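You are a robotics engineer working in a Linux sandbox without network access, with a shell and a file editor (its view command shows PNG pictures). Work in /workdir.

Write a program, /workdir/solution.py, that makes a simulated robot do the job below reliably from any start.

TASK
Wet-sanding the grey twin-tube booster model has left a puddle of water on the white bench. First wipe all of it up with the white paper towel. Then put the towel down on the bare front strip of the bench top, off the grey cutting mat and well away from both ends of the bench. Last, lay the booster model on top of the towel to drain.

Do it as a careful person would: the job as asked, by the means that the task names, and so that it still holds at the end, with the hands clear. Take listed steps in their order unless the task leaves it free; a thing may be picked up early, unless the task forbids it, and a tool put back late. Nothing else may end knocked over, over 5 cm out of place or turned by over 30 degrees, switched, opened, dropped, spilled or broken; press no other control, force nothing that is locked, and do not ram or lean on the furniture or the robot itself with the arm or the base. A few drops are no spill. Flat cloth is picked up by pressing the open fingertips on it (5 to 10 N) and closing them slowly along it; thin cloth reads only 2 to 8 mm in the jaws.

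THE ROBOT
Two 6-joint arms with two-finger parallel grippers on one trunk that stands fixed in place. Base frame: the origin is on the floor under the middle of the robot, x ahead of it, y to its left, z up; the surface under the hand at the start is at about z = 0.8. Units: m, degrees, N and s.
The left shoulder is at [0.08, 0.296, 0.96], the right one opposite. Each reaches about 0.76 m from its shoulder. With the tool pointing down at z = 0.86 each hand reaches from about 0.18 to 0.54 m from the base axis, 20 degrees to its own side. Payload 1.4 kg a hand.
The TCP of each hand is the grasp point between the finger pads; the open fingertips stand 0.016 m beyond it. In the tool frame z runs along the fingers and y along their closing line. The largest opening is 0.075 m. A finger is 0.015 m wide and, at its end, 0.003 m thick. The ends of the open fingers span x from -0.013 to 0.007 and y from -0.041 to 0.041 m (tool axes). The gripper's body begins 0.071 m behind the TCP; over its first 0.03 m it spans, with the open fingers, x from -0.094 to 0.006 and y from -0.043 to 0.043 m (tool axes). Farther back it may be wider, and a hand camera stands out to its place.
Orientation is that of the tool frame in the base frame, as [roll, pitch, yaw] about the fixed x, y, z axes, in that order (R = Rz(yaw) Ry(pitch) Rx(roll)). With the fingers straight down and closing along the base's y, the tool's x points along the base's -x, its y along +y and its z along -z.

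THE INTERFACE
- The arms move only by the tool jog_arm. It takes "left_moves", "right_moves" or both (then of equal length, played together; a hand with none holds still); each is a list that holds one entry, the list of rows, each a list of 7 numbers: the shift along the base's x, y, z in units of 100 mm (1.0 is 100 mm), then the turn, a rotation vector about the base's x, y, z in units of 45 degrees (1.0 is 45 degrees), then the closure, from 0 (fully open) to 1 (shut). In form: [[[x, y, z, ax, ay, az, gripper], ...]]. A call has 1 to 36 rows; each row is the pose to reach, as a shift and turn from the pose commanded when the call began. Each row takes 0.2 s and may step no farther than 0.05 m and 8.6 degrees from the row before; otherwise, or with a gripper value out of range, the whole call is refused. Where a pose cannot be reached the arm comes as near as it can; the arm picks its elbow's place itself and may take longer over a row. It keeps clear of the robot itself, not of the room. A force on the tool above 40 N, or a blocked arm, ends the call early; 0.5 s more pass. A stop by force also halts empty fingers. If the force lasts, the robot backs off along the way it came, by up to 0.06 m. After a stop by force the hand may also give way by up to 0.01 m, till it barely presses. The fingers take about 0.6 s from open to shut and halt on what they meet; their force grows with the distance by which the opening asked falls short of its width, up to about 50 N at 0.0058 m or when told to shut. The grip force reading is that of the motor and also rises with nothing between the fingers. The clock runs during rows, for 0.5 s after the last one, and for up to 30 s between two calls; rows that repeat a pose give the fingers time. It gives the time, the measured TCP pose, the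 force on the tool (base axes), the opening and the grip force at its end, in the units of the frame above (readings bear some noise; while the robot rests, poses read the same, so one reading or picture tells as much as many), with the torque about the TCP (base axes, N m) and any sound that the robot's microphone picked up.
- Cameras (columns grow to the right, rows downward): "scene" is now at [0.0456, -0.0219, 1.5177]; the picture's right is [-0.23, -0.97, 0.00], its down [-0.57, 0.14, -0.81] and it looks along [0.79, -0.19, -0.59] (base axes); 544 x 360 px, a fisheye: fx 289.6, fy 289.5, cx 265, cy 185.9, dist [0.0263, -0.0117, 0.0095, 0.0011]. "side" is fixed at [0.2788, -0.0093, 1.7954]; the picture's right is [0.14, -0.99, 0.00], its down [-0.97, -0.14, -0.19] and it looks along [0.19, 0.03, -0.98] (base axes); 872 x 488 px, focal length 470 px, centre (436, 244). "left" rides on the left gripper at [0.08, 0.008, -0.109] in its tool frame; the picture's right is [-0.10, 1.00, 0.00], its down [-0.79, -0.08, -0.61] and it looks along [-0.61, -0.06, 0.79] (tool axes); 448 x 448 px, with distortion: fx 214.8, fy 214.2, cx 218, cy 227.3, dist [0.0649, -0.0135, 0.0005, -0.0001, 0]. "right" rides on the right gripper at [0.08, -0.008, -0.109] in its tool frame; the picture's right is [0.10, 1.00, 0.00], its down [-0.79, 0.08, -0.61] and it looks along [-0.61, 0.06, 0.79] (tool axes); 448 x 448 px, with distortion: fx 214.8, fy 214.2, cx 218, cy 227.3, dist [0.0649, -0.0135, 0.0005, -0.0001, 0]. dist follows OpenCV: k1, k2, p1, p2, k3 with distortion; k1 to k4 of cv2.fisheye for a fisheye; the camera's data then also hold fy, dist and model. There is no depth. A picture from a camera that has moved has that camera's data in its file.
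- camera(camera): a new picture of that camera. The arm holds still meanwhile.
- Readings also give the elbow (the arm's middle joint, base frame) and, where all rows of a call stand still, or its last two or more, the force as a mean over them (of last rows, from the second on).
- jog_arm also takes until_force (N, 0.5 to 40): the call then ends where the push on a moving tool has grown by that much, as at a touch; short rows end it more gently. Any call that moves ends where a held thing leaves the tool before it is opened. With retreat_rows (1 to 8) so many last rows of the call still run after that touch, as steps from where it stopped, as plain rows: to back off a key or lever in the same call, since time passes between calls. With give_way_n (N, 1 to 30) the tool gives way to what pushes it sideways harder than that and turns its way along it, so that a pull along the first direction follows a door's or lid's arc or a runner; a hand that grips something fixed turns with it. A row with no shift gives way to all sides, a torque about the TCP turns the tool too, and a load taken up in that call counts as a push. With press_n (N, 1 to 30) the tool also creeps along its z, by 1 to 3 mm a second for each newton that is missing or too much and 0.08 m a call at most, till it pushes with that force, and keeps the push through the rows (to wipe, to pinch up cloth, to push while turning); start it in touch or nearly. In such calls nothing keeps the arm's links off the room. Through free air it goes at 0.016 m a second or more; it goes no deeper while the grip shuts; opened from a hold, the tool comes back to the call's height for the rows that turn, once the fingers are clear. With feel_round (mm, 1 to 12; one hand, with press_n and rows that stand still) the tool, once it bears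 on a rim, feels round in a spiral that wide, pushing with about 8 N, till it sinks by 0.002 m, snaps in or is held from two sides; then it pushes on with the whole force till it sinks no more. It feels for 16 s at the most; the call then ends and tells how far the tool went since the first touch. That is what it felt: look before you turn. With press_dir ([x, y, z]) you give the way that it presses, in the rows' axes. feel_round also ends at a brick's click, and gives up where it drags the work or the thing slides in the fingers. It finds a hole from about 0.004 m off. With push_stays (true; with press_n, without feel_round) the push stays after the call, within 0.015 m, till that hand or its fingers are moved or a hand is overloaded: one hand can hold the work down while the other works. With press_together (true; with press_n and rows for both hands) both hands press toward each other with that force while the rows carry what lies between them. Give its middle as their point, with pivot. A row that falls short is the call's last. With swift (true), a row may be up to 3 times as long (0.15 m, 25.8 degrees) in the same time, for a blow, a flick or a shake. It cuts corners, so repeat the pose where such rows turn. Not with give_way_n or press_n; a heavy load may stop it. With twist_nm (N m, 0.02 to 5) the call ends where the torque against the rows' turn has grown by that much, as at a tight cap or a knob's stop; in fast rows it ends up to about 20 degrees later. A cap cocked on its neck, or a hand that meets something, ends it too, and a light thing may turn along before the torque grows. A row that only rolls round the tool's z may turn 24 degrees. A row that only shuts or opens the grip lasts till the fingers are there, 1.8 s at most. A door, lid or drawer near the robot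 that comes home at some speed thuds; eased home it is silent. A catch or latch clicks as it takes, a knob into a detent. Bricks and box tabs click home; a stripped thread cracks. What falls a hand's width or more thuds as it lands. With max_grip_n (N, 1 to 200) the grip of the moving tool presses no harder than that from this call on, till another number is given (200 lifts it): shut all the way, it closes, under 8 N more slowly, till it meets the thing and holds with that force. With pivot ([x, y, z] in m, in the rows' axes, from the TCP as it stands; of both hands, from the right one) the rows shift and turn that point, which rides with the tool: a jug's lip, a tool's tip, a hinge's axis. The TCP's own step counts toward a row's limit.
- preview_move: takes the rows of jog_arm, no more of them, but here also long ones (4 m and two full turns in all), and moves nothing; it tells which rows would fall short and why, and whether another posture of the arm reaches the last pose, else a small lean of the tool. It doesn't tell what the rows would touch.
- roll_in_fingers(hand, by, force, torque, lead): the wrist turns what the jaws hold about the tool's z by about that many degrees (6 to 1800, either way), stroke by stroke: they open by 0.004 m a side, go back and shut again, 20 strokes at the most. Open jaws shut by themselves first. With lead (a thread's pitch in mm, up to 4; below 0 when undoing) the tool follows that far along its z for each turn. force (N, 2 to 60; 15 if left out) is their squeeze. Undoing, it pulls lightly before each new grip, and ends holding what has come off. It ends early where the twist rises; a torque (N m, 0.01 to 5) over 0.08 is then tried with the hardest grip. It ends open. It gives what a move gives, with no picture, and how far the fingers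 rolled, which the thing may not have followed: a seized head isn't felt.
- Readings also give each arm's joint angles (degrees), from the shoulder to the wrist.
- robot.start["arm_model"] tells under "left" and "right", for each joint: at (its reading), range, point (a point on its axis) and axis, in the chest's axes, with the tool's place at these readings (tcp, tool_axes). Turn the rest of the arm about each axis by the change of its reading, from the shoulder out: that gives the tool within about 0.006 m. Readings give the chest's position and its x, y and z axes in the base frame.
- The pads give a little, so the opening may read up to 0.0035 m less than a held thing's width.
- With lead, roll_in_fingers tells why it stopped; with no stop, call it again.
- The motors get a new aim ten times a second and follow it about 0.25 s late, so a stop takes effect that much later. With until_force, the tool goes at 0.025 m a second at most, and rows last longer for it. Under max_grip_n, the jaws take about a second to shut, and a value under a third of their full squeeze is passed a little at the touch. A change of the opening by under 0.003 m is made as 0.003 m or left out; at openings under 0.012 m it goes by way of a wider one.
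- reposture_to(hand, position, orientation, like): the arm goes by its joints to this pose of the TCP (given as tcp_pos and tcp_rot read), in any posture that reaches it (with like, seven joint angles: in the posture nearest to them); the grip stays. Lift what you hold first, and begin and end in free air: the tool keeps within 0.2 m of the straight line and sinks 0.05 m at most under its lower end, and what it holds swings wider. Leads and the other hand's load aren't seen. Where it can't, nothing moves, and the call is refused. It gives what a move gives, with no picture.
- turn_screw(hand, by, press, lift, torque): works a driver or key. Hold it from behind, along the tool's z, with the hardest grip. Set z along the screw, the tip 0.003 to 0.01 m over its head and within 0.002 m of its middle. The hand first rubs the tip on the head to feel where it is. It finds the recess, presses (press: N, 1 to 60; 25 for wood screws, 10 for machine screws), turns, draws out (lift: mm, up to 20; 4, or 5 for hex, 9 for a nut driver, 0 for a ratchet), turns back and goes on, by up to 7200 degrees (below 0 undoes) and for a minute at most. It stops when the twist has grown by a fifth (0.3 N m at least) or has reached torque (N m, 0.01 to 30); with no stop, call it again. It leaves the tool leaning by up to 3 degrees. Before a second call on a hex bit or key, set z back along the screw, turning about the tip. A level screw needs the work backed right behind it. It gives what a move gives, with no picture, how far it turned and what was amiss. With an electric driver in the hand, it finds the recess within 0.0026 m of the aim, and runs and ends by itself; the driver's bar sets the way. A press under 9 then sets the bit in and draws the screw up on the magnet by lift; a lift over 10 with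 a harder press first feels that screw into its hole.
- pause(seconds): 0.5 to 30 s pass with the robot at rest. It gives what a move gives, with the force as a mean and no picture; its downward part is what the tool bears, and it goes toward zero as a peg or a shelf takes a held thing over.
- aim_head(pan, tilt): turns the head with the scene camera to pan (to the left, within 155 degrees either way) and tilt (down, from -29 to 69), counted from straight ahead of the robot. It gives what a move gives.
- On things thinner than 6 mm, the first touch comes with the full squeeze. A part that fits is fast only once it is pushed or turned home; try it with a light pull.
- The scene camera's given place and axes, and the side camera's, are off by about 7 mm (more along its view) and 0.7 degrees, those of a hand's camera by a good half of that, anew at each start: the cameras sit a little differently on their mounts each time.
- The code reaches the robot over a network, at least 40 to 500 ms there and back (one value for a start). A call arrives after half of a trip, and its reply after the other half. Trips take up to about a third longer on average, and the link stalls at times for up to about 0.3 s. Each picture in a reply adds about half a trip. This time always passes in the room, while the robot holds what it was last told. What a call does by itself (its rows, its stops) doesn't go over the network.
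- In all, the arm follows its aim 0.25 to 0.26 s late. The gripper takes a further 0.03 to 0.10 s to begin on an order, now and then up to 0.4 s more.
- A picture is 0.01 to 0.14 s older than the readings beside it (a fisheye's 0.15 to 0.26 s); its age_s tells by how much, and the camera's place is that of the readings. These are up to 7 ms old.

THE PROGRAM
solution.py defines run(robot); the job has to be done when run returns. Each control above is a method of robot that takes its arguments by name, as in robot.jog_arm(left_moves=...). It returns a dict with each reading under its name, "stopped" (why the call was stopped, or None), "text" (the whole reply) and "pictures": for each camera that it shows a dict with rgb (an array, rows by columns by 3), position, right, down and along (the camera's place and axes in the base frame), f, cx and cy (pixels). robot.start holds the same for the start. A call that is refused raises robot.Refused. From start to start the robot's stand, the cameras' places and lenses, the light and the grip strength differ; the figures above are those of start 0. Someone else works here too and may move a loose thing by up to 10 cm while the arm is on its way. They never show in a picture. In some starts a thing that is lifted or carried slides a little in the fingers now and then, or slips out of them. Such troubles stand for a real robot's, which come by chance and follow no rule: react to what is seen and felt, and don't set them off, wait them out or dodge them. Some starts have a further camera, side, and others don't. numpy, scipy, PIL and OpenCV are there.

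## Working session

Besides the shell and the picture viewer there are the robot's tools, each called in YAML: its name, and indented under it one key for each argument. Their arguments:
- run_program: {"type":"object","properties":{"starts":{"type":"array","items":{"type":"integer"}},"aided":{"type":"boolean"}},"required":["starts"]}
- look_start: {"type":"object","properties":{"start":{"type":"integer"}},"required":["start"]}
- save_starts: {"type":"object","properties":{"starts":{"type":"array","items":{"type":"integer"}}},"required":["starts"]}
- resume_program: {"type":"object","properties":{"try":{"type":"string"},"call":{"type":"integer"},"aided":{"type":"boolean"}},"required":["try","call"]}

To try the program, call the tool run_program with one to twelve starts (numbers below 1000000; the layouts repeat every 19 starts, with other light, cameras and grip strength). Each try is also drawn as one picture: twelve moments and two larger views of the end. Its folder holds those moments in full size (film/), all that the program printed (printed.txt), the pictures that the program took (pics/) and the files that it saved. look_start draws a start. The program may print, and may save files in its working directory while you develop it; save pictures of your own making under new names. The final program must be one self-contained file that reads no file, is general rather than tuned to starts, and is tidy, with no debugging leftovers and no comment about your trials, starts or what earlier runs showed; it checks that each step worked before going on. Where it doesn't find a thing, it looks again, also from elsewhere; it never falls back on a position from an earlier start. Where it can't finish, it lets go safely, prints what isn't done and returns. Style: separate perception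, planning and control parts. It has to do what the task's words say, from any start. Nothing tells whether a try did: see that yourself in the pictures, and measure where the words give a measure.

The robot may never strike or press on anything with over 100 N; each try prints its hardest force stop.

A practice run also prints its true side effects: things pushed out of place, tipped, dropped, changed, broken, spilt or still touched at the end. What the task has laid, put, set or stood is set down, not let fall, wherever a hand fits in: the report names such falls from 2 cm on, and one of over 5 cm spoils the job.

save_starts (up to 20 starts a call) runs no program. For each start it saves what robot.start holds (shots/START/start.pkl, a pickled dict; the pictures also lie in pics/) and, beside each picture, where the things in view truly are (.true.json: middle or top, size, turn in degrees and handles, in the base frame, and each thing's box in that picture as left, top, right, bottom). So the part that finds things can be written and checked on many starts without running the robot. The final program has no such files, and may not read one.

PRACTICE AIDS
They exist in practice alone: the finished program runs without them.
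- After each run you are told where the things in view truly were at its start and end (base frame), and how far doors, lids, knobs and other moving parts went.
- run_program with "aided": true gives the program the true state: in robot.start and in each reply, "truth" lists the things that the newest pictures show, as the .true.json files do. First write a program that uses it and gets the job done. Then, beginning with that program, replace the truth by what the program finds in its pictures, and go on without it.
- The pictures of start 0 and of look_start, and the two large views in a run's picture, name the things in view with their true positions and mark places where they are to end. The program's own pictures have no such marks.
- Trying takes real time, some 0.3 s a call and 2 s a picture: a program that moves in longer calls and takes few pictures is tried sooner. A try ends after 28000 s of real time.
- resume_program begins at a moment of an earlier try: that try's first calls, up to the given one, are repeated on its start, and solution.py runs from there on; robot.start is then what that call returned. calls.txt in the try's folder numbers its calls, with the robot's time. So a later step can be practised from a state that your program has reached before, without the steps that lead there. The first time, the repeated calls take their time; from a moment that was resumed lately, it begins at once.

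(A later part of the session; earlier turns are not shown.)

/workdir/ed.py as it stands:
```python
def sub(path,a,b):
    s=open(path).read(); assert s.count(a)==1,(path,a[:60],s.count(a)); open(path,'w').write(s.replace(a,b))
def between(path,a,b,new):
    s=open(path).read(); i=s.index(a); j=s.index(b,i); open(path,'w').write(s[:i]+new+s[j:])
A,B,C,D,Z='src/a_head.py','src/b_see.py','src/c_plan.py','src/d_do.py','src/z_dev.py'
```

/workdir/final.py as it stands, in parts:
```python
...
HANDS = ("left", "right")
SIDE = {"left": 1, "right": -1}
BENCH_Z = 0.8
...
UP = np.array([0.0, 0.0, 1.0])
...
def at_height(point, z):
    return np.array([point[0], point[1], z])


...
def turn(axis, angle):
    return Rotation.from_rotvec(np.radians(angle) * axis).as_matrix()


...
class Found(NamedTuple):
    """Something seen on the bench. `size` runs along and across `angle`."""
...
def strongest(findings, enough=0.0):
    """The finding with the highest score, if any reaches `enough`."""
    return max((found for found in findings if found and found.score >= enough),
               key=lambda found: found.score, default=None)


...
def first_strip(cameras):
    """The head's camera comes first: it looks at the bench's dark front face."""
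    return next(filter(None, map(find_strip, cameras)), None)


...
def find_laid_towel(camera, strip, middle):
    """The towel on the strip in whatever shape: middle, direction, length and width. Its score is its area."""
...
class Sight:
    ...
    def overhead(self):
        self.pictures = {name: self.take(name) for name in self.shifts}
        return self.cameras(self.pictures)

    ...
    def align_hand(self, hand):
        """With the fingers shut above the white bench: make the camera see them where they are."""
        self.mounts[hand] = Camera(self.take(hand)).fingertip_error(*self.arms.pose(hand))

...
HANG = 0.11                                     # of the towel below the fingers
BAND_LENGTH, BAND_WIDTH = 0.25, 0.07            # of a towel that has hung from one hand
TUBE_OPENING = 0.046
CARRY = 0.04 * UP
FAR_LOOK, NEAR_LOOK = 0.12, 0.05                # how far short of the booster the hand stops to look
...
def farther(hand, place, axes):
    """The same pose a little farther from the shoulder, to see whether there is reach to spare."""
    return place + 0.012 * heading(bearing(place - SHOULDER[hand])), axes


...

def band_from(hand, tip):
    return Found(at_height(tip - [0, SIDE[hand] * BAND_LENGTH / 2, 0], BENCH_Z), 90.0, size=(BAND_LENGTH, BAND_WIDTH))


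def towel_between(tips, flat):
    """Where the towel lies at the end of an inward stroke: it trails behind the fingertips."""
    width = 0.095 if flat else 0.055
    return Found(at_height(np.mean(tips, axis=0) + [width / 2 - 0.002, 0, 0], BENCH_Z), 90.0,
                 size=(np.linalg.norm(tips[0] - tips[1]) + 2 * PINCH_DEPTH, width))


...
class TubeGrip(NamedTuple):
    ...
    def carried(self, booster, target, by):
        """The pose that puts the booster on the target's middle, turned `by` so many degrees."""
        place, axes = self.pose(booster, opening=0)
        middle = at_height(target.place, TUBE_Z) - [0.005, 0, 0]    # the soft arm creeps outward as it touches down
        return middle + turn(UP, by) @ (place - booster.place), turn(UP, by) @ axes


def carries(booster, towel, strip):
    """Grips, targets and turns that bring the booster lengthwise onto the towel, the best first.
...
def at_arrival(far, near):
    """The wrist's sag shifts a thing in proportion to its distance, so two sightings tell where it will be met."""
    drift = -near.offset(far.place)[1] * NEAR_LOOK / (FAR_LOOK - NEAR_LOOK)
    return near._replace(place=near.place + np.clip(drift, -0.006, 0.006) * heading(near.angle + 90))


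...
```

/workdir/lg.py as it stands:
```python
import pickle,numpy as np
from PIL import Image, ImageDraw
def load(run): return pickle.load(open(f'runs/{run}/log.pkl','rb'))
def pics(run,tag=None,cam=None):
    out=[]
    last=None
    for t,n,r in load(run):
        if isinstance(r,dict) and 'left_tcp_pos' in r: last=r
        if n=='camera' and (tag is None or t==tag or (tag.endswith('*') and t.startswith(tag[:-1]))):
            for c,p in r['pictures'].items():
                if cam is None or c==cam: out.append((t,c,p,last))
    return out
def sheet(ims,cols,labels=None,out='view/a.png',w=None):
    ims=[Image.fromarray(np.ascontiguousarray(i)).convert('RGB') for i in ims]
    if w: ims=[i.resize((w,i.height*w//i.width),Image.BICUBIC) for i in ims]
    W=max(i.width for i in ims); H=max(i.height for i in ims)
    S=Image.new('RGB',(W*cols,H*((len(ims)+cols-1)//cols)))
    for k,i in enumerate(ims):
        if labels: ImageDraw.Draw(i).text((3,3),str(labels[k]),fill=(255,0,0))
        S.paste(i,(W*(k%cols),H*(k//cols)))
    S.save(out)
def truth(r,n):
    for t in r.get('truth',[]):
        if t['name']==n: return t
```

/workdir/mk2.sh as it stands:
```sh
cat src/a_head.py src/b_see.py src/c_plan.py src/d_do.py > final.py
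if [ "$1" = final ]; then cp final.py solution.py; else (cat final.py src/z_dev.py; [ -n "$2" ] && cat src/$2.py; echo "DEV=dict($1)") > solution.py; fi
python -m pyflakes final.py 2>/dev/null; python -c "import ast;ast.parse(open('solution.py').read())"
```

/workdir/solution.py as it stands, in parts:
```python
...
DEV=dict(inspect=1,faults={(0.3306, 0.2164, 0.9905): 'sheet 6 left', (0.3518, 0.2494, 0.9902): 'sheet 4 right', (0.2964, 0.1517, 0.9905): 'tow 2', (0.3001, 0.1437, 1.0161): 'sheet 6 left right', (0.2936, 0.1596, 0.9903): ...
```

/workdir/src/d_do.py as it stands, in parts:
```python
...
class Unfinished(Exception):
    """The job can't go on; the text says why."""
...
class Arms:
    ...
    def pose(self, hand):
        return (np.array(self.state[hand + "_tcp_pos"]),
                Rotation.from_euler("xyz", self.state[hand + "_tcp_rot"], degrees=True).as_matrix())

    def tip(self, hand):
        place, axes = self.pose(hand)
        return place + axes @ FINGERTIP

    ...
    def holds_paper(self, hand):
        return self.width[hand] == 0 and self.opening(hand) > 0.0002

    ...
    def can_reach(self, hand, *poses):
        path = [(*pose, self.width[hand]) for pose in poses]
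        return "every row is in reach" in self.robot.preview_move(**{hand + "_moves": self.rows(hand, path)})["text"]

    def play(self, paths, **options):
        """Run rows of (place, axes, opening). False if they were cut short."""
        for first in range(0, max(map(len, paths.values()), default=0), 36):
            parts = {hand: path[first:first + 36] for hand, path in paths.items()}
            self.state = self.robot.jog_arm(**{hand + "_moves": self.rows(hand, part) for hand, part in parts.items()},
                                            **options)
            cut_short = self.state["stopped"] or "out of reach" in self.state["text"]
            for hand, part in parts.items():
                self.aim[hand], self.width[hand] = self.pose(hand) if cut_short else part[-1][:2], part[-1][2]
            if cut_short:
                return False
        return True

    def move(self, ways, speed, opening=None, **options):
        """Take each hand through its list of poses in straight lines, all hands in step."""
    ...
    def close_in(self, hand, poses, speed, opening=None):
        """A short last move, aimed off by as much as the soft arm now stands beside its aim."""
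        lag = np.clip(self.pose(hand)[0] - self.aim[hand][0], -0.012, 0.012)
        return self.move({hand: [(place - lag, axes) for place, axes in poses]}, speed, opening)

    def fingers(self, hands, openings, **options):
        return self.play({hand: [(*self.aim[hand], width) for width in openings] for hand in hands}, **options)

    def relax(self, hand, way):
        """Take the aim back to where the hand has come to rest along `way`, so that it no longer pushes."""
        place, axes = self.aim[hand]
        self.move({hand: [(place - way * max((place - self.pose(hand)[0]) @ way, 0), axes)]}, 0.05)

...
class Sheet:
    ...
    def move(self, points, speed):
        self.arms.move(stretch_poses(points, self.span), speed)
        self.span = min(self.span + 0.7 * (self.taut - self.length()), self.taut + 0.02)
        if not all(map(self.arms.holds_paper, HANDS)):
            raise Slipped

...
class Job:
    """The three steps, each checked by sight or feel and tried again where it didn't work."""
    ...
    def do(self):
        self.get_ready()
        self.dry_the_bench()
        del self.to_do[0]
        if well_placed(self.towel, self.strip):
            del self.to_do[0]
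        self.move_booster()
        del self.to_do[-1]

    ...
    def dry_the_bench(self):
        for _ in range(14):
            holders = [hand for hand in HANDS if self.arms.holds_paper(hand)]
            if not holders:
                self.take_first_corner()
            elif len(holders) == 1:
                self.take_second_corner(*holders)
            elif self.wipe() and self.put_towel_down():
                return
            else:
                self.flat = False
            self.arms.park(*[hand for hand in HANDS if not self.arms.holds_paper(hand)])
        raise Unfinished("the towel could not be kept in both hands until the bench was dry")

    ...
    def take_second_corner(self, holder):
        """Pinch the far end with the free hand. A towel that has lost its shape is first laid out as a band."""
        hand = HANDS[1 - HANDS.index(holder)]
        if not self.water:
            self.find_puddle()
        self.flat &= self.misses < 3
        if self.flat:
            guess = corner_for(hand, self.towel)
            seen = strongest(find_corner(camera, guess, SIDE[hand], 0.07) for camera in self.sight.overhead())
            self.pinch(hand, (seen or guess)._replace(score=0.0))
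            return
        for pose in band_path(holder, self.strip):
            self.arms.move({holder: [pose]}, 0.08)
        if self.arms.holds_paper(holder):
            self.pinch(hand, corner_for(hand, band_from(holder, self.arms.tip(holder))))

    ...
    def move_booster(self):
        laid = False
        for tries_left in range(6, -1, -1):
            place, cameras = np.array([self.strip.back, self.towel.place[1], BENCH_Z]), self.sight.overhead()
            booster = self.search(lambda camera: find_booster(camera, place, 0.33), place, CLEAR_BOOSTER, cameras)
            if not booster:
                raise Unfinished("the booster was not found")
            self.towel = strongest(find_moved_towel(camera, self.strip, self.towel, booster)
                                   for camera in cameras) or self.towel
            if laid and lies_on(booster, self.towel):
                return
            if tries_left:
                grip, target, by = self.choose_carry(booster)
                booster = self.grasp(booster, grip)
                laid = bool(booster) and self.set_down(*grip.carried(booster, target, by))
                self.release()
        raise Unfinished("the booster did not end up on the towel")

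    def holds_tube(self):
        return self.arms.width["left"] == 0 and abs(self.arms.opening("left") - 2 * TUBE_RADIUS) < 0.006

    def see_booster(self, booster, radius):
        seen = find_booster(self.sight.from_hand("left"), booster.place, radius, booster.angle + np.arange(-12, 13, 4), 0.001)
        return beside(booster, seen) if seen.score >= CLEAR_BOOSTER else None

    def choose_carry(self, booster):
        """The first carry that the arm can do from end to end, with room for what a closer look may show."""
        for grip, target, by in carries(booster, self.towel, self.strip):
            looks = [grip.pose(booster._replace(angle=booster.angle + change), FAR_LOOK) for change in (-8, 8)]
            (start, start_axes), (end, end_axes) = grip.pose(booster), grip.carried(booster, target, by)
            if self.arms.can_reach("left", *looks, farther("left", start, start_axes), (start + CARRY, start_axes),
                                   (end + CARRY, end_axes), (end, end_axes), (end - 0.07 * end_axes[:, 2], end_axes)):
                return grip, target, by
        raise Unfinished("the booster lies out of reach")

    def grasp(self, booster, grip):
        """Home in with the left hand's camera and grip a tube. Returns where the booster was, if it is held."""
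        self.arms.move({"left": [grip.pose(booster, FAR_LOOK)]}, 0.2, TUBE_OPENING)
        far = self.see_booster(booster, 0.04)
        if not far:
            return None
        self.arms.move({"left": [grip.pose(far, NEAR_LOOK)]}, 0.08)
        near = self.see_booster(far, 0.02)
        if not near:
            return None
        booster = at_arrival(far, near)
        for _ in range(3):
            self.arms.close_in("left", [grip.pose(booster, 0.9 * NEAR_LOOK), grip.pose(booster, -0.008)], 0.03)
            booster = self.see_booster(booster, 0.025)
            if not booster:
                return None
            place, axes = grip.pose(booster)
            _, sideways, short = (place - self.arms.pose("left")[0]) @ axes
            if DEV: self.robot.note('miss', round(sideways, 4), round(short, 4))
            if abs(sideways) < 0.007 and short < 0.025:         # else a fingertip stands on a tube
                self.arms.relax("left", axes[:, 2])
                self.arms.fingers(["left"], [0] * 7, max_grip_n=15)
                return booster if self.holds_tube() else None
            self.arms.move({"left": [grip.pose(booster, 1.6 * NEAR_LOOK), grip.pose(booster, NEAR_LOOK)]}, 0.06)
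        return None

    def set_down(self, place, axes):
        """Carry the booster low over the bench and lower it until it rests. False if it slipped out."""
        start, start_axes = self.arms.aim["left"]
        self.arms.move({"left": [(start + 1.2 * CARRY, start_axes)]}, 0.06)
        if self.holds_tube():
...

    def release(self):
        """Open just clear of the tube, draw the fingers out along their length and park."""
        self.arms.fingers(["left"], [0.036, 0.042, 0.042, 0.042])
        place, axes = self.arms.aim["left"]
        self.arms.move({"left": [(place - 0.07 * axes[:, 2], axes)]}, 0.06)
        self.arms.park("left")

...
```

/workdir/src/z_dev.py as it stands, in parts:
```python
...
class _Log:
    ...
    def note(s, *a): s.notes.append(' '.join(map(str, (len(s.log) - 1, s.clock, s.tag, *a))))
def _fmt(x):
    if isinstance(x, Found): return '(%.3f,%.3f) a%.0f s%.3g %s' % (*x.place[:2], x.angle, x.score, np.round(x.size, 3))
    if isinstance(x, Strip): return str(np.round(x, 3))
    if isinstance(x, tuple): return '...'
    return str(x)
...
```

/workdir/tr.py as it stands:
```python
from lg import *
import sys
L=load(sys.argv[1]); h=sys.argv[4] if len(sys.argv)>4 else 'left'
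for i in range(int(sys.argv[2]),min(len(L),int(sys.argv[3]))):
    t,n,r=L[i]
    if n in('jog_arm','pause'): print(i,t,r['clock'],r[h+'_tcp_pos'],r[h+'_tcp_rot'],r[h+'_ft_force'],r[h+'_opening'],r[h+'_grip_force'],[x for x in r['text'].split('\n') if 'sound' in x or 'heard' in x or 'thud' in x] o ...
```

View /workdir/runs/045_start107/film.png

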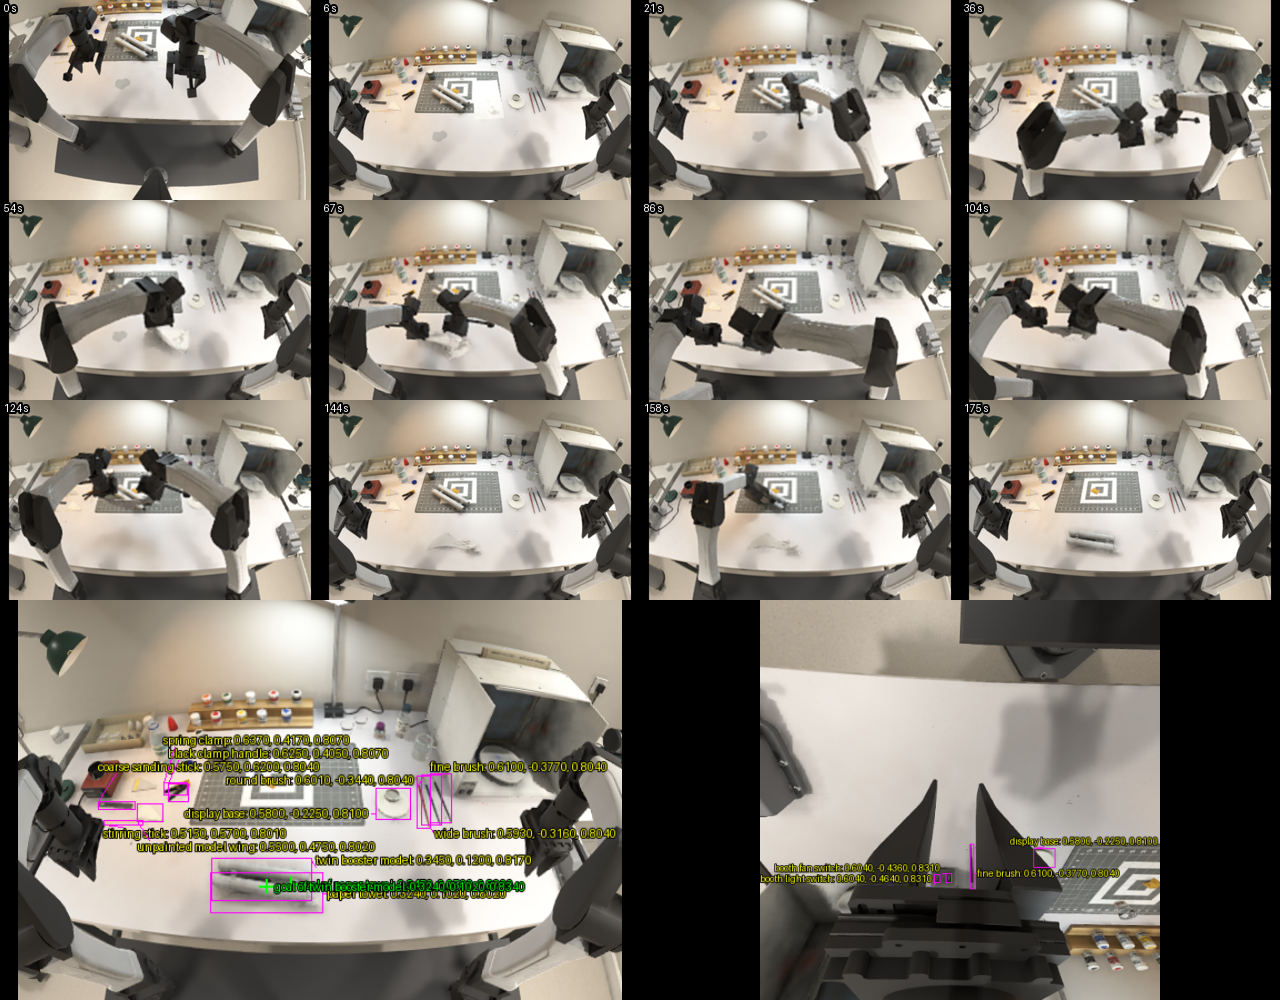

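```bash
cd /workdir && python - <<'E'
from lg import *
for run in '045_start107 044_start101 044_start104 043_start126 043_start144 043_start106 045_start100 045_start105'.split():
    L=load(run); print(run)
    for i,(t,n,r) in enumerate(L):
        if n=='preview_move' and t=='move_booster': print('  ',i,r['text'][:150].replace('\n',' '))
        if n=='jog_arm' and t in('grasp','set_down') and L[i+1][0]!=t: print('  ',i,t,r['left_tcp_pos'],r['left_tcp_rot'],r['left_joint angles'])
E
```

```text
045_start107
   75 left hand would fall short: row 1 (row 1: joint 6 at its end (1 is at the shoulder); short by 0.01 m and 4.0 degrees; another posture of the arm reach
   76 left hand would fall short: row 1 (row 1: joint 6 at its end (1 is at the shoulder); short by 0.01 m and 4.0 degrees; another posture of the arm reach
   77 every row is in reach
   85 grasp [0.5854, 0.172, 0.8242] [-159.2, 0.1, -116.1] [7.3, 52.2, 0.0, 68.2, 39.7, 83.5, 72.3]
   89 set_down [0.3266, 0.1385, 0.859] [-161.0, 0.3, -90.3] [29.0, -2.2, 0.0, 138.6, 26.9, 99.2, 117.3]
044_start101
   263 every row is in reach
   271 grasp [0.5783, 0.1549, 0.8236] [159.8, -0.2, 56.3] [18.6, 46.3, 0.0, 79.1, 34.9, 85.0, -104.3]
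   275 set_down [0.3109, 0.1475, 0.8219] [159.1, -0.2, 90.3] [45.8, 11.0, 0.0, 135.2, 19.0, 105.1, -45.9]
044_start104
   73 every row is in reach
   81 grasp [0.5475, 0.1088, 0.8254] [159.2, -0.4, 52.1] [24.8, 42.8, 0.0, 85.3, 31.6, 85.7, -102.4]
   85 set_down [0.283, 0.1314, 0.8228] [159.4, -0.1, 95.2] [52.3, 11.5, 0.0, 133.9, 23.2, 107.3, -34.3]
   91 every row is in reach
   99 grasp [0.2743, 0.2005, 0.8225] [160.2, 0.0, 97.0] [42.5, 0.3, 0.0, 146.7, 19.7, 104.9, -42.2]
   103 set_down [0.2891, 0.1294, 0.8229] [159.2, -0.1, 92.3] [51.6, 11.5, 0.0, 134.0, 21.9, 106.7, -38.0]
043_start126
   62 every row is in reach
   70 grasp [0.5639, 0.1594, 0.8168] [159.3, 0.0, 59.9] [19.1, 43.8, 0.0, 85.5, 30.3, 86.2, -100.3]
   74 set_down [0.2911, 0.1251, 0.817] [159.5, 0.4, 91.9] [51.6, 13.1, 0.0, 133.7, 20.5, 106.1, -38.2]
043_start144
   55 every row is in reach
   63 grasp [0.5904, 0.1213, 0.8227] [159.6, -0.5, 52.1] [21.4, 51.1, 0.0, 70.7, 38.5, 84.7, -105.7]
   67 set_down [0.2965, 0.0643, 0.8254] [159.1, 0.5, 91.4] [57.5, 21.3, 0.0, 119.6, 27.5, 107.6, -32.8]
043_start106
   68 every row is in reach
   76 grasp [0.5974, 0.1289, 0.8245] [159.7, -0.6, 56.5] [20.9, 52.5, 0.0, 67.7, 39.8, 86.2, -102.1]
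   80 set_down [0.2995, 0.0704, 0.8276] [158.9, -0.5, 87.6] [56.8, 19.9, 0.0, 121.5, 26.4, 107.4, -37.5]
045_start100
   79 every row is in reach
   87 grasp [0.5864, 0.1072, 0.8267] [159.9, -0.3, 50.0] [22.8, 51.3, 0.0, 69.2, 40.2, 84.5, -106.3]
   91 set_down [0.2722, 0.0764, 0.8262] [158.6, 0.0, 84.1] [60.6, 15.3, 0.0, 128.3, 23.6, 107.3, -37.3]
045_start105
   85 every row is in reach
   93 grasp [0.5836, 0.0664, 0.8245] [159.0, -0.3, 54.3] [27.6, 55.0, 0.0, 63.1, 41.1, 87.4, -97.7]
   95 set_down [0.4211, 0.0447, 0.864] [160.7, 0.0, 71.3] [43.5, 29.8, 0.0, 96.7, 35.9, 98.0, -66.5]
   101 every row is in reach
   109 grasp [0.4983, 0.0473, 0.8249] [159.1, 0.0, 67.1] [36.4, 42.9, 0.0, 85.1, 31.6, 94.8, -77.3]
   113 set_down [0.267, 0.0173, 0.8276] [159.0, 0.3, 88.3] [65.7, 25.6, 0.0, 112.4, 32.1, 108.7, -27.5]
```

```bash
cd /workdir && python - <<'E'
from ed import *
sub(D,"        self.flat &= self.misses < 3\n","")
sub(D,'''            holders = [hand for hand in HANDS if self.arms.holds_paper(hand)]
            if not holders:''','''            holders = [hand for hand in HANDS if self.arms.holds_paper(hand)]
            if self.towel and self.misses >= 3:
                self.flat = False
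            if not holders:''')
sub(D,"band_from(holder, self.arms.tip(holder))))","band_from(holder, self.arms.tip(holder), self.misses)))")
sub(C,"BAND_LENGTH, BAND_WIDTH = 0.25, 0.07 ","BAND_LENGTH, BAND_WIDTH = 0.24, 0.07 ")
between(C,"def band_from","def towel_between",'''def band_from(hand, tip, misses):
    """Where the band lies that this hand has laid out. Each miss of its far end suggests that it is shorter."""
    length = BAND_LENGTH - 0.025 * (misses % 3)
    return Found(at_height(tip - [0, SIDE[hand] * length / 2, 0], BENCH_Z), 90.0, size=(length, BAND_WIDTH))


''')
sub(D,"    def play(self, paths",'''    def eased(self, hand, *poses):
        """The poses, turned about the vertical just enough to keep the wrist off its stop."""
        for ease in (0, 5, -5, 10, -10, 15, -15):
            turned = [(place, turn(UP, ease) @ axes) for place, axes in poses]
            if self.can_reach(hand, *turned):
                return turned
        return poses

    def play(self, paths''')
between(D,"    def choose_carry","    def release",'''    def choose_carry(self, booster):
        """The first carry that the arm can do from end to end."""
        for grip, target, by in carries(booster, self.towel, self.strip):
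            (start, start_axes), (end, end_axes) = grip.pose(booster), grip.carried(booster, target, by)
            if self.arms.can_reach("left", grip.pose(booster, FAR_LOOK), farther("left", start, start_axes),
                                   (start + CARRY, start_axes), (end + CARRY, end_axes), (end, end_axes)):
                return grip, target, by
        raise Unfinished("the booster lies out of reach")

    def grasp(self, booster, grip):
        """Home in with the left hand's camera and grip a tube. Returns where the booster was, if it is held."""
        def approach(booster, *distances):
            return self.arms.eased("left", *[grip.pose(booster, distance) for distance in distances])
        self.arms.move({"left": approach(booster, FAR_LOOK)}, 0.2, TUBE_OPENING)
        far = self.see_booster(booster, 0.04)
        if not far:
            return None
        self.arms.move({"left": approach(far, NEAR_LOOK)}, 0.08)
        near = self.see_booster(far, 0.02)
        if not near:
            return None
        booster = at_arrival(far, near)
        for _ in range(3):
            self.arms.close_in("left", approach(booster, 0.9 * NEAR_LOOK, -0.008), 0.03)
            booster = self.see_booster(booster, 0.025)
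            if not booster:
                return None
            place, axes = grip.pose(booster)
            _, sideways, short = (place - self.arms.pose("left")[0]) @ axes
            if DEV: self.robot.note('miss', round(sideways, 4), round(short, 4))
            if abs(sideways) < 0.007 and short < 0.025:         # else a fingertip stands on a tube
                self.arms.relax("left", axes[:, 2])
                self.arms.fingers(["left"], [0] * 7, max_grip_n=15)
                return booster if self.holds_tube() else None
            self.arms.move({"left": approach(booster, 1.6 * NEAR_LOOK, NEAR_LOOK)}, 0.06)
        return None

    def carry(self, place, axes):
        """Take the held booster low over the bench and lower it until it rests. False if it didn't get there."""
        start, start_axes = self.arms.aim["left"]
        self.arms.move({"left": [(at_height(start, place[2]) + 1.2 * CARRY, start_axes)]}, 0.06)
        above, below = self.arms.eased("left", (place + CARRY, axes), (place - 0.016 * UP, axes))
        return (self.holds_tube() and self.arms.move({"left": [above]}, 0.1)
                and self.arms.close_in("left", [below], 0.025) and self.holds_tube())

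    def set_down(self, place, axes):
        """Carry the booster to a pose, or else back to where it was. False if it went back or slipped out."""
        start = self.arms.aim["left"]
        laid = self.carry(place, axes)
        if not laid and self.holds_tube():
            self.carry(*start)
        self.arms.relax("left", -UP)
        return laid

''')
E
grep -n "def release" -A 8 src/d_do.py; python tr.py 043_start126 68 76;  python tr.py 043_start106 74 82
```

```text
422:    def release(self):
423-        """Open just clear of the tube, draw the fingers out along their length and park."""
424-        self.arms.fingers(["left"], [0.036, 0.042, 0.042, 0.042])
425-        place, axes = self.arms.aim["left"]
426-        self.arms.move({"left": [(place - 0.07 * axes[:, 2], axes)]}, 0.06)
427-        self.arms.park("left")
428-
429-    def let_go(self):
430-        """Lower whatever is still held onto the bench, open the hands and take them away."""
69 grasp 139.7 [0.5627, 0.1598, 0.8147] [159.4, 0.2, 59.9] [-1.6, 1.5, -0.4] 0.0464 0.1 
70 grasp 143.2 [0.5639, 0.1594, 0.8168] [159.3, 0.0, 59.9] [1.7, 0.6, 0.2] 0.0295 13.9 
71 set_down 144.8 [0.5559, 0.1624, 0.8491] [161.7, 0.4, 60.0] [-4.7, 2.5, -4.0] 0.0295 14.1 
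72 set_down 148.3 [0.2915, 0.1219, 0.8625] [160.5, 0.3, 91.9] [4.0, -4.4, -1.8] 0.0295 13.5 
73 set_down 151.2 [0.2914, 0.1254, 0.8168] [159.6, 0.4, 92.0] [0.9, -1.0, 3.5] 0.0295 13.9 
74 set_down 152.0 [0.2911, 0.1251, 0.817] [159.5, 0.4, 91.9] [1.0, -0.7, -1.2] 0.0295 13.6 
75 release 153.6 [0.2897, 0.1265, 0.8167] [159.9, -0.1, 91.9] [1.4, 0.1, -0.7] 0.0418 0.1 
75 grasp 180.9 [0.6013, 0.1269, 0.8264] [158.9, -1.0, 56.7] [9.0, -3.9, -0.4] 0.0461 0.0 
76 grasp 184.2 [0.5974, 0.1289, 0.8245] [159.7, -0.6, 56.5] [4.5, -2.6, 0.0] 0.0298 13.8 
77 set_down 186.2 [0.591, 0.1309, 0.8597] [161.5, -0.2, 56.4] [-0.8, 0.0, -3.4] 0.0298 13.5 
78 set_down 190.4 [0.3015, 0.065, 0.8679] [160.5, -0.6, 87.1] [2.6, -2.4, -0.5] 0.0298 14.4 
79 set_down 193.7 [0.3037, 0.0664, 0.825] [157.3, 0.3, 87.6] [1.7, -0.3, 5.4] 0.0298 14.2 
80 set_down 195.1 [0.2995, 0.0704, 0.8276] [158.9, -0.5, 87.6] [1.0, -0.6, -2.1] 0.0298 13.8 
81 release 197.1 [0.2973, 0.0719, 0.8283] [159.6, -1.1, 87.5] [1.1, -1.1, -1.7] 0.0418 0.1 
```

```bash
cd /workdir && sed -n '60,80p' runs/045_start107/calls.txt | cut -c1-150; cat > src/x_boo.py <<'E'

def _run(robot):
    j=Job(robot); j.sight.shifts={k:np.array(v)/1000 for k,v in DEV['shifts'].items()}
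    for h in HANDS: j.sight.align_hand(h)
    cams=j.sight.overhead(); j.strip=first_strip(cams); j.survey=j.sight.pictures
    j.towel=strongest(find_laid_towel(c,j.strip,0.08) for c in cams); robot.note('towel',_fmt(j.towel))
    if 'only' in DEV:
        old=carries; n=[0]
        def some(*a):
            n[0]+=1
            for g,t,by in old(*a):
                if n[0]>1 or eval(DEV['only']): yield g,t,by
        globals()['carries']=some
    j.move_booster()
E
sh mk2.sh "shifts=dict(scene=(-13,18,0),side=(-12,7,0)),only='g.way_round==1'" x_boo
```

```text
60 123.6 s camera
61 123.7 s camera
62 128.3 s jog_arm
63 134.7 s jog_arm
64 138.2 s pause
65 139.8 s jog_arm
66 141.0 s jog_arm
67 144.1 s jog_arm
68 144.2 s camera
69 144.3 s camera
70 146.7 s jog_arm
71 146.8 s camera
72 148.8 s jog_arm
73 148.8 s camera
74 148.9 s camera
75 150.1 s preview_move
76 150.2 s preview_move
77 150.2 s preview_move
78 152.8 s jog_arm
79 152.8 s camera
80 154.5 s jog_arm
```

resume_program:
  try: "045_start107"
  call: 72

```text
start 107: the program crashed; ended at 313 s after 153 calls; force stops 0; side effects: none; picture: runs/046_start107/film.png
truly, at the start (base frame, m): paper towel middle [0.61, -0.06, 0.802], its own corners [[0.475, -0.146, 0.803], [0.754, -0.129, 0.803], [0.745, 0.026, 0.802], [0.466, 0.009, 0.803]], 100% lying open; bench front top [0.345, 0.05, 0.8], turned -90.0 degrees; twin booster model middle [0.603, 0.147, 0.818], turned -126.0 degrees; unpainted model wing middle [0.55, 0.475, 0.802], turned -95.0 degrees; black clamp handle middle [0.625, 0.405, 0.807], turned to -0.0 degrees (shut 0.0, open 40.0); display base middle [0.58, -0.225, 0.81], turned -90.0 degrees; spring clamp middle [0.637, 0.417, 0.807], turned -52.0 degrees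; flat sandpaper middle [0.656, 0.401, 0.8], its own corners [[0.629, 0.416, 0.8], [0.651, 0.371, 0.8], [0.682, 0.387, 0.8], [0.66, 0.431, 0.8]], 100% lying open; stirring stick middle [0.515, 0.57, 0.801], turned -87.0 degrees; curled sandpaper middle [0.66, 0.123, 0.804], its own corners [[0.66, 0.152, 0.802], [0.634, 0.112, 0.802], [0.661, 0.095, 0.802], [0.687, 0.135, 0.802]], 100% lying open; cutting mat middle [0.672, 0.101, 0.801], turned -90.0 degrees; wide brush middle [0.593, -0.316, 0.804], turned 1.0 degrees
truly, at the end (base frame, m): paper towel middle [0.325, 0.102, 0.802], its own corners [[0.273, -0.014, 0.8], [0.385, 0.148, 0.8], [0.293, 0.238, 0.8], [0.332, 0.044, 0.8]], 34% lying open; bench front top [0.345, 0.05, 0.8], turned -90.0 degrees; twin booster model middle [0.633, 0.12, 0.818], turned -138.0 degrees; vice jaw middle [0.282, -0.74, 0.85], slid to 0.0 (shut 0.0, open 0.08); stirring stick middle [0.515, 0.57, 0.801], turned -87.0 degrees; unpainted model wing middle [0.55, 0.475, 0.802], turned -95.0 degrees; booth fan switch middle [0.604, -0.436, 0.831], turned to -13.0 degrees (shut -13.0, open 13.0); booth light switch middle [0.604, -0.464, 0.831], turned to -13.0 degrees (shut -13.0, open 13.0); fine brush middle [0.61, -0.377, 0.804], turned 7.0 degrees; round brush middle [0.601, -0.344, 0.804], turned 4.0 degrees; coarse sanding stick middle [0.575, 0.62, 0.804], turned -93.0 degrees; wide brush middle [0.593, -0.316, 0.804], turned 1.0 degrees; black clamp handle middle [0.625, 0.405, 0.807], turned to -0.0 degrees (shut 0.0, open 40.0); shaker switch middle [0.598, 0.666, 0.832], turned to -13.0 degrees (shut -13.0, open 13.0); spring clamp middle [0.637, 0.417, 0.807], turned -52.0 degrees; display base middle [0.58, -0.225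, 0.81], turned -90.0 degrees
truly, parts that move: black clamp handle turns from 0 (shut) to 40 (open) degrees: -0 at the start, -0 to -0 on the way, -0 at the end; vice jaw slides from 0 (shut) to 80 (open) mm: 0 at the start, 0 to 0 on the way, 0 at the end; vice screw bar turns from 0 (shut) to 200 (open) degrees: 0 at the start, 0 to 0 on the way, 0 at the end; booth fan switch turns from -13 (shut) to 13 (open) degrees: -13 at the start, -13 to -13 on the way, -13 at the end; booth light switch turns from -13 (shut) to 13 (open) degrees: -13 at the start, -13 to -13 on the way, -13 at the end; shaker switch turns from -13 (shut) to 13 (open) degrees: -13 at the start, -13 to -13 on the way, -13 at the end
{'grasp': 6, 'release': 6} cuts 0 real 185
Traceback (most recent call last):
  File "solution.py", line 1069, in run
    try: _run(r)
         ~~~~^^^
  File "solution.py", line 1091, in _run
    j.move_booster()
    ~~~~~~~~~~~~~~^^
  File "solution.py", line 1062, in g
    x = f(self, *a, **k)
  File "solution.py", line 934, in move_booster
    raise Unfinished("the booster did not end up on the towel")
<run_path>.Unfinished: the booster did not end up on the towel
```

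```bash
cd /workdir && cut -c1-200 runs/046_start107/notes.txt | head -50; python tr.py 046_start107 0 60
```

```text
4 0  find_strip scene [ 0.193  0.496 -0.822  0.837]
4 0  find_laid_towel scene (0.323,0.121) a80 s0.0103 [0.211 0.058]
4 0  find_laid_towel side (0.323,0.131) a82 s0.012 [0.219 0.066]
4 0  towel (0.323,0.131) a82 s0.012 [0.219 0.066]
6 0 move_booster find_booster scene (0.600,0.164) a52 s0.892 [0.222 0.074]
6 0 move_booster find_booster side (0.595,0.168) a54 s0.934 [0.222 0.074]
6 0 move_booster find_moved_towel scene None
6 0 move_booster find_moved_towel side None
10 153.2 grasp find_booster hand (0.574,0.127) a61 s0.983 [0.222 0.074]
13 155.1 grasp find_booster hand (0.602,0.189) a62 s0.992 [0.222 0.074]
16 158.2 grasp find_booster hand (0.596,0.144) a65 s0.949 [0.222 0.074]
16 158.2 grasp miss -0.0147 0.0065
21 164.0 grasp find_booster hand (0.607,0.130) a54 s0.976 [0.222 0.074]
21 164.0 grasp miss -0.0066 0.0118
23 169.7 grasp ->  None
26 176.0 release ->  None
28 176.0 move_booster find_booster scene (0.633,0.149) a48 s0.89 [0.222 0.074]
28 176.0 move_booster find_booster side (0.623,0.150) a46 s0.96 [0.222 0.074]
28 176.0 move_booster find_moved_towel scene None
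28 176.0 move_booster find_moved_towel side None
34 180.4 grasp find_booster hand (0.614,0.177) a53 s0.979 [0.222 0.074]
37 182.1 grasp find_booster hand (0.581,0.168) a51 s0.958 [0.222 0.074]
40 185.5 grasp find_booster hand (0.563,0.152) a54 s0.991 [0.222 0.074]
40 185.5 grasp miss 0.0102 0.0065
45 191.3 grasp find_booster hand (0.560,0.155) a53 s0.997 [0.222 0.074]
45 191.3 grasp miss 0.0022 0.0012
47 196.9 grasp ->  None
50 202.6 release ->  None
52 202.6 move_booster find_booster scene (0.633,0.149) a48 s0.89 [0.222 0.074]
52 202.6 move_booster find_booster side (0.624,0.151) a45 s0.959 [0.222 0.074]
52 202.6 move_booster find_moved_towel scene None
52 202.6 move_booster find_moved_towel side None
58 206.8 grasp find_booster hand (0.610,0.178) a53 s0.977 [0.222 0.074]
61 208.5 grasp find_booster hand (0.578,0.151) a50 s0.95 [0.222 0.074]
64 211.5 grasp find_booster hand (0.564,0.154) a55 s0.996 [0.222 0.074]
64 211.5 grasp miss 0.0128 -0.0023
69 217.4 grasp find_booster hand (0.561,0.155) a53 s0.997 [0.222 0.074]
69 217.4 grasp miss 0.0013 0.0012
71 223.3 grasp ->  None
74 229.0 release ->  None
76 229.0 move_booster find_booster scene (0.633,0.149) a48 s0.892 [0.222 0.074]
76 229.0 move_booster find_booster side (0.624,0.151) a46 s0.961 [0.222 0.074]
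76 229.0 move_booster find_moved_towel scene None
76 229.0 move_booster find_moved_towel side None
82 233.1 grasp find_booster hand (0.611,0.176) a53 s0.977 [0.222 0.074]
85 234.9 grasp find_booster hand (0.583,0.168) a50 s0.956 [0.222 0.074]
88 238.0 grasp find_booster hand (0.563,0.154) a54 s0.996 [0.222 0.074]
88 238.0 grasp miss 0.0078 0.0017
93 244.0 grasp find_booster hand (0.562,0.155) a53 s0.997 [0.222 0.074]
93 244.0 grasp miss -0.0003 0.0019
9 grasp 153.2 [0.5365, 0.2126, 0.9394] [-160.2, -0.4, -126.5] [-9.9, 0.3, -2.4] 0.0459 0.0 
12 grasp 155.1 [0.5582, 0.1924, 0.8785] [-159.3, 0.0, -119.3] [-6.8, 0.4, 0.0] 0.0459 0.1 
15 grasp 158.2 [0.5658, 0.1832, 0.8243] [-158.9, -0.3, -118.6] [-7.6, 2.5, 4.7] 0.0459 0.0 
18 grasp 161.2 [0.5634, 0.186, 0.8748] [-159.8, -0.2, -115.4] [-5.9, 1.5, 0.0] 0.0459 0.0 
20 grasp 164.0 [0.59, 0.1723, 0.8321] [-157.4, 0.3, -115.4] [-7.5, 1.7, 3.1] 0.0459 0.3 
22 grasp 165.1 [0.5886, 0.1738, 0.8326] [-157.8, 0.2, -115.3] [5.7, -0.7, 0.2] 0.0459 0.3 
23 grasp 169.7 [0.5786, 0.1765, 0.8276] [-160.0, -0.3, -115.2] [-1.3, -0.3, 0.3] 0.0 27.2 
24 release 171.7 [0.5785, 0.1765, 0.8276] [-160.0, -0.3, -115.2] [0.0, 0.2, -0.1] 0.0418 0.0 
25 release 173.4 [0.5586, 0.185, 0.8882] [-160.4, -0.3, -115.0] [3.7, -0.9, -0.3] 0.0418 0.1 
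26 release 176.0 [0.2538, 0.452, 1.0] [-179.9, 0.0, -179.9] [0.2, -0.8, 0.2] 0.0418 0.0 
33 grasp 180.4 [0.5709, 0.2025, 0.935] [-161.0, -0.6, -134.2] [7.7, 0.0, 1.8] 0.0459 0.0 
36 grasp 182.1 [0.5622, 0.1946, 0.8602] [-161.2, -1.4, -127.4] [0.7, 0.3, -1.6] 0.0459 0.1 
39 grasp 185.5 [0.5698, 0.1972, 0.8328] [-159.8, 0.2, -129.2] [-6.9, 1.4, 0.9] 0.0459 0.0 
42 grasp 188.2 [0.5487, 0.2094, 0.8788] [-159.2, 0.2, -126.6] [0.6, 0.6, 2.0] 0.0459 0.0 
44 grasp 191.3 [0.5594, 0.1982, 0.8251] [-159.6, -0.3, -126.5] [-11.6, 1.4, 6.5] 0.0462 0.0 
46 grasp 192.4 [0.5593, 0.1984, 0.8258] [-159.5, -0.2, -126.5] [5.8, 0.6, 0.3] 0.0459 0.0 
47 grasp 196.9 [0.5546, 0.2, 0.8224] [-160.3, -0.4, -126.3] [-1.5, 0.4, -1.0] 0.0 28.8 
48 release 198.5 [0.5584, 0.1987, 0.8248] [-159.5, -0.2, -126.2] [0.0, -0.2, 0.0] 0.0418 0.0 
49 release 200.3 [0.5358, 0.2115, 0.8836] [-160.6, -0.5, -126.3] [1.0, -0.8, -1.2] 0.0418 0.0 
50 release 202.6 [0.2532, 0.4532, 1.0005] [-179.9, 0.2, 180.0] [4.5, 1.0, 1.8] 0.0418 0.1 
57 grasp 206.8 [0.574, 0.2036, 0.9384] [-160.2, -0.1, -135.6] [-9.6, 0.2, -2.4] 0.0459 0.0 
```

```bash
cd /workdir && ls && wc -l src/*.py && cat mk2.sh && cat src/a_head.py
```

```text
bst.py
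camlib.py
crops.py
ctl0.py
dump.py
ed.py
ev.py
ev2.py
ev3.py
ev4.py
ev5.py
ev6.py
ev7.py
expo.py
final.py
insp.py
kin.py
lg.py
mid.py
mk.sh
mk2.sh
mkf.py
mont.py
pics
plate.py
probe_lib.py
runs
shots
solution.py
src
src_v1
start0
t.py
t_run.py
tilt.py
tops.py
tr.py
view
vp.py
vw.py
xv.py
   55 src/a_head.py
  323 src/b_see.py
  197 src/c_plan.py
  449 src/d_do.py
  129 src/t_aided.py
   55 src/t_base.py
   35 src/t_exp.py
   34 src/t_exp2.py
   41 src/t_head.py
   82 src/t_job.py
   33 src/t_pinch.py
   31 src/t_pinch2.py
   30 src/t_pinch_full.py
   40 src/t_tilt.py
   14 src/x_boo.py
   34 src/x_fault.py
   24 src/x_wipe.py
   53 src/z_dev.py
 1659 total
cat src/a_head.py src/b_see.py src/c_plan.py src/d_do.py > final.py
if [ "$1" = final ]; then cp final.py solution.py; else (cat final.py src/z_dev.py; [ -n "$2" ] && cat src/$2.py; echo "DEV=dict($1)") > solution.py; fi
python -m pyflakes final.py 2>/dev/null; python -c "import ast;ast.parse(open('solution.py').read())"
"""Wipe up the puddle with the paper towel, put the towel down on the front strip and lay the booster on it.

The right hand pinches one corner of the towel and tows it off the mat, the left hand pinches the next corner.
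Stretched between them, the towel is drawn over the puddle and back, and stays where the last stroke ends.
One hand then carries the booster over by one of its tubes. Lengths are in metres, angles in degrees.
"""
from typing import NamedTuple

import cv2
import numpy as np
from scipy import ndimage
from scipy.spatial.transform import Rotation

HANDS = ("left", "right")
SIDE = {"left": 1, "right": -1}
BENCH_Z = 0.8
TOWEL_LENGTH, TOWEL_WIDTH = 0.28, 0.155
TUBE_LENGTH, TUBE_RADIUS, TUBE_SPACING = 0.222, 0.015, 0.044
TUBE_Z = BENCH_Z + TUBE_RADIUS + 0.002
MAX_OPENING = 0.075
FINGERTIP = np.array([0.007, 0.0, 0.016])       # the edge of the fingertips that a leaning hand rests on
UP = np.array([0.0, 0.0, 1.0])


def heading(angle):
    """Level unit vector for an angle."""
    return np.array([np.cos(np.radians(angle)), np.sin(np.radians(angle)), 0.0])


def bearing(vector):
    return np.degrees(np.arctan2(vector[1], vector[0]))


def wrap(angle, period=360):
    return (angle + period / 2) % period - period / 2


def at_height(point, z):
    return np.array([point[0], point[1], z])


def level(vector):
    return at_height(vector, 0.0)


def turn(axis, angle):
    return Rotation.from_rotvec(np.radians(angle) * axis).as_matrix()


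def tool_axes(yaw, lean=0.0, towards=None):
    """Fingers down, closing across `yaw`, their tips swung by `lean` in the direction `towards`."""
    hinge = heading((yaw if towards is None else towards) - 90)
    return turn(hinge, lean) @ turn(UP, yaw) @ np.diag([-1.0, 1.0, -1.0])
```

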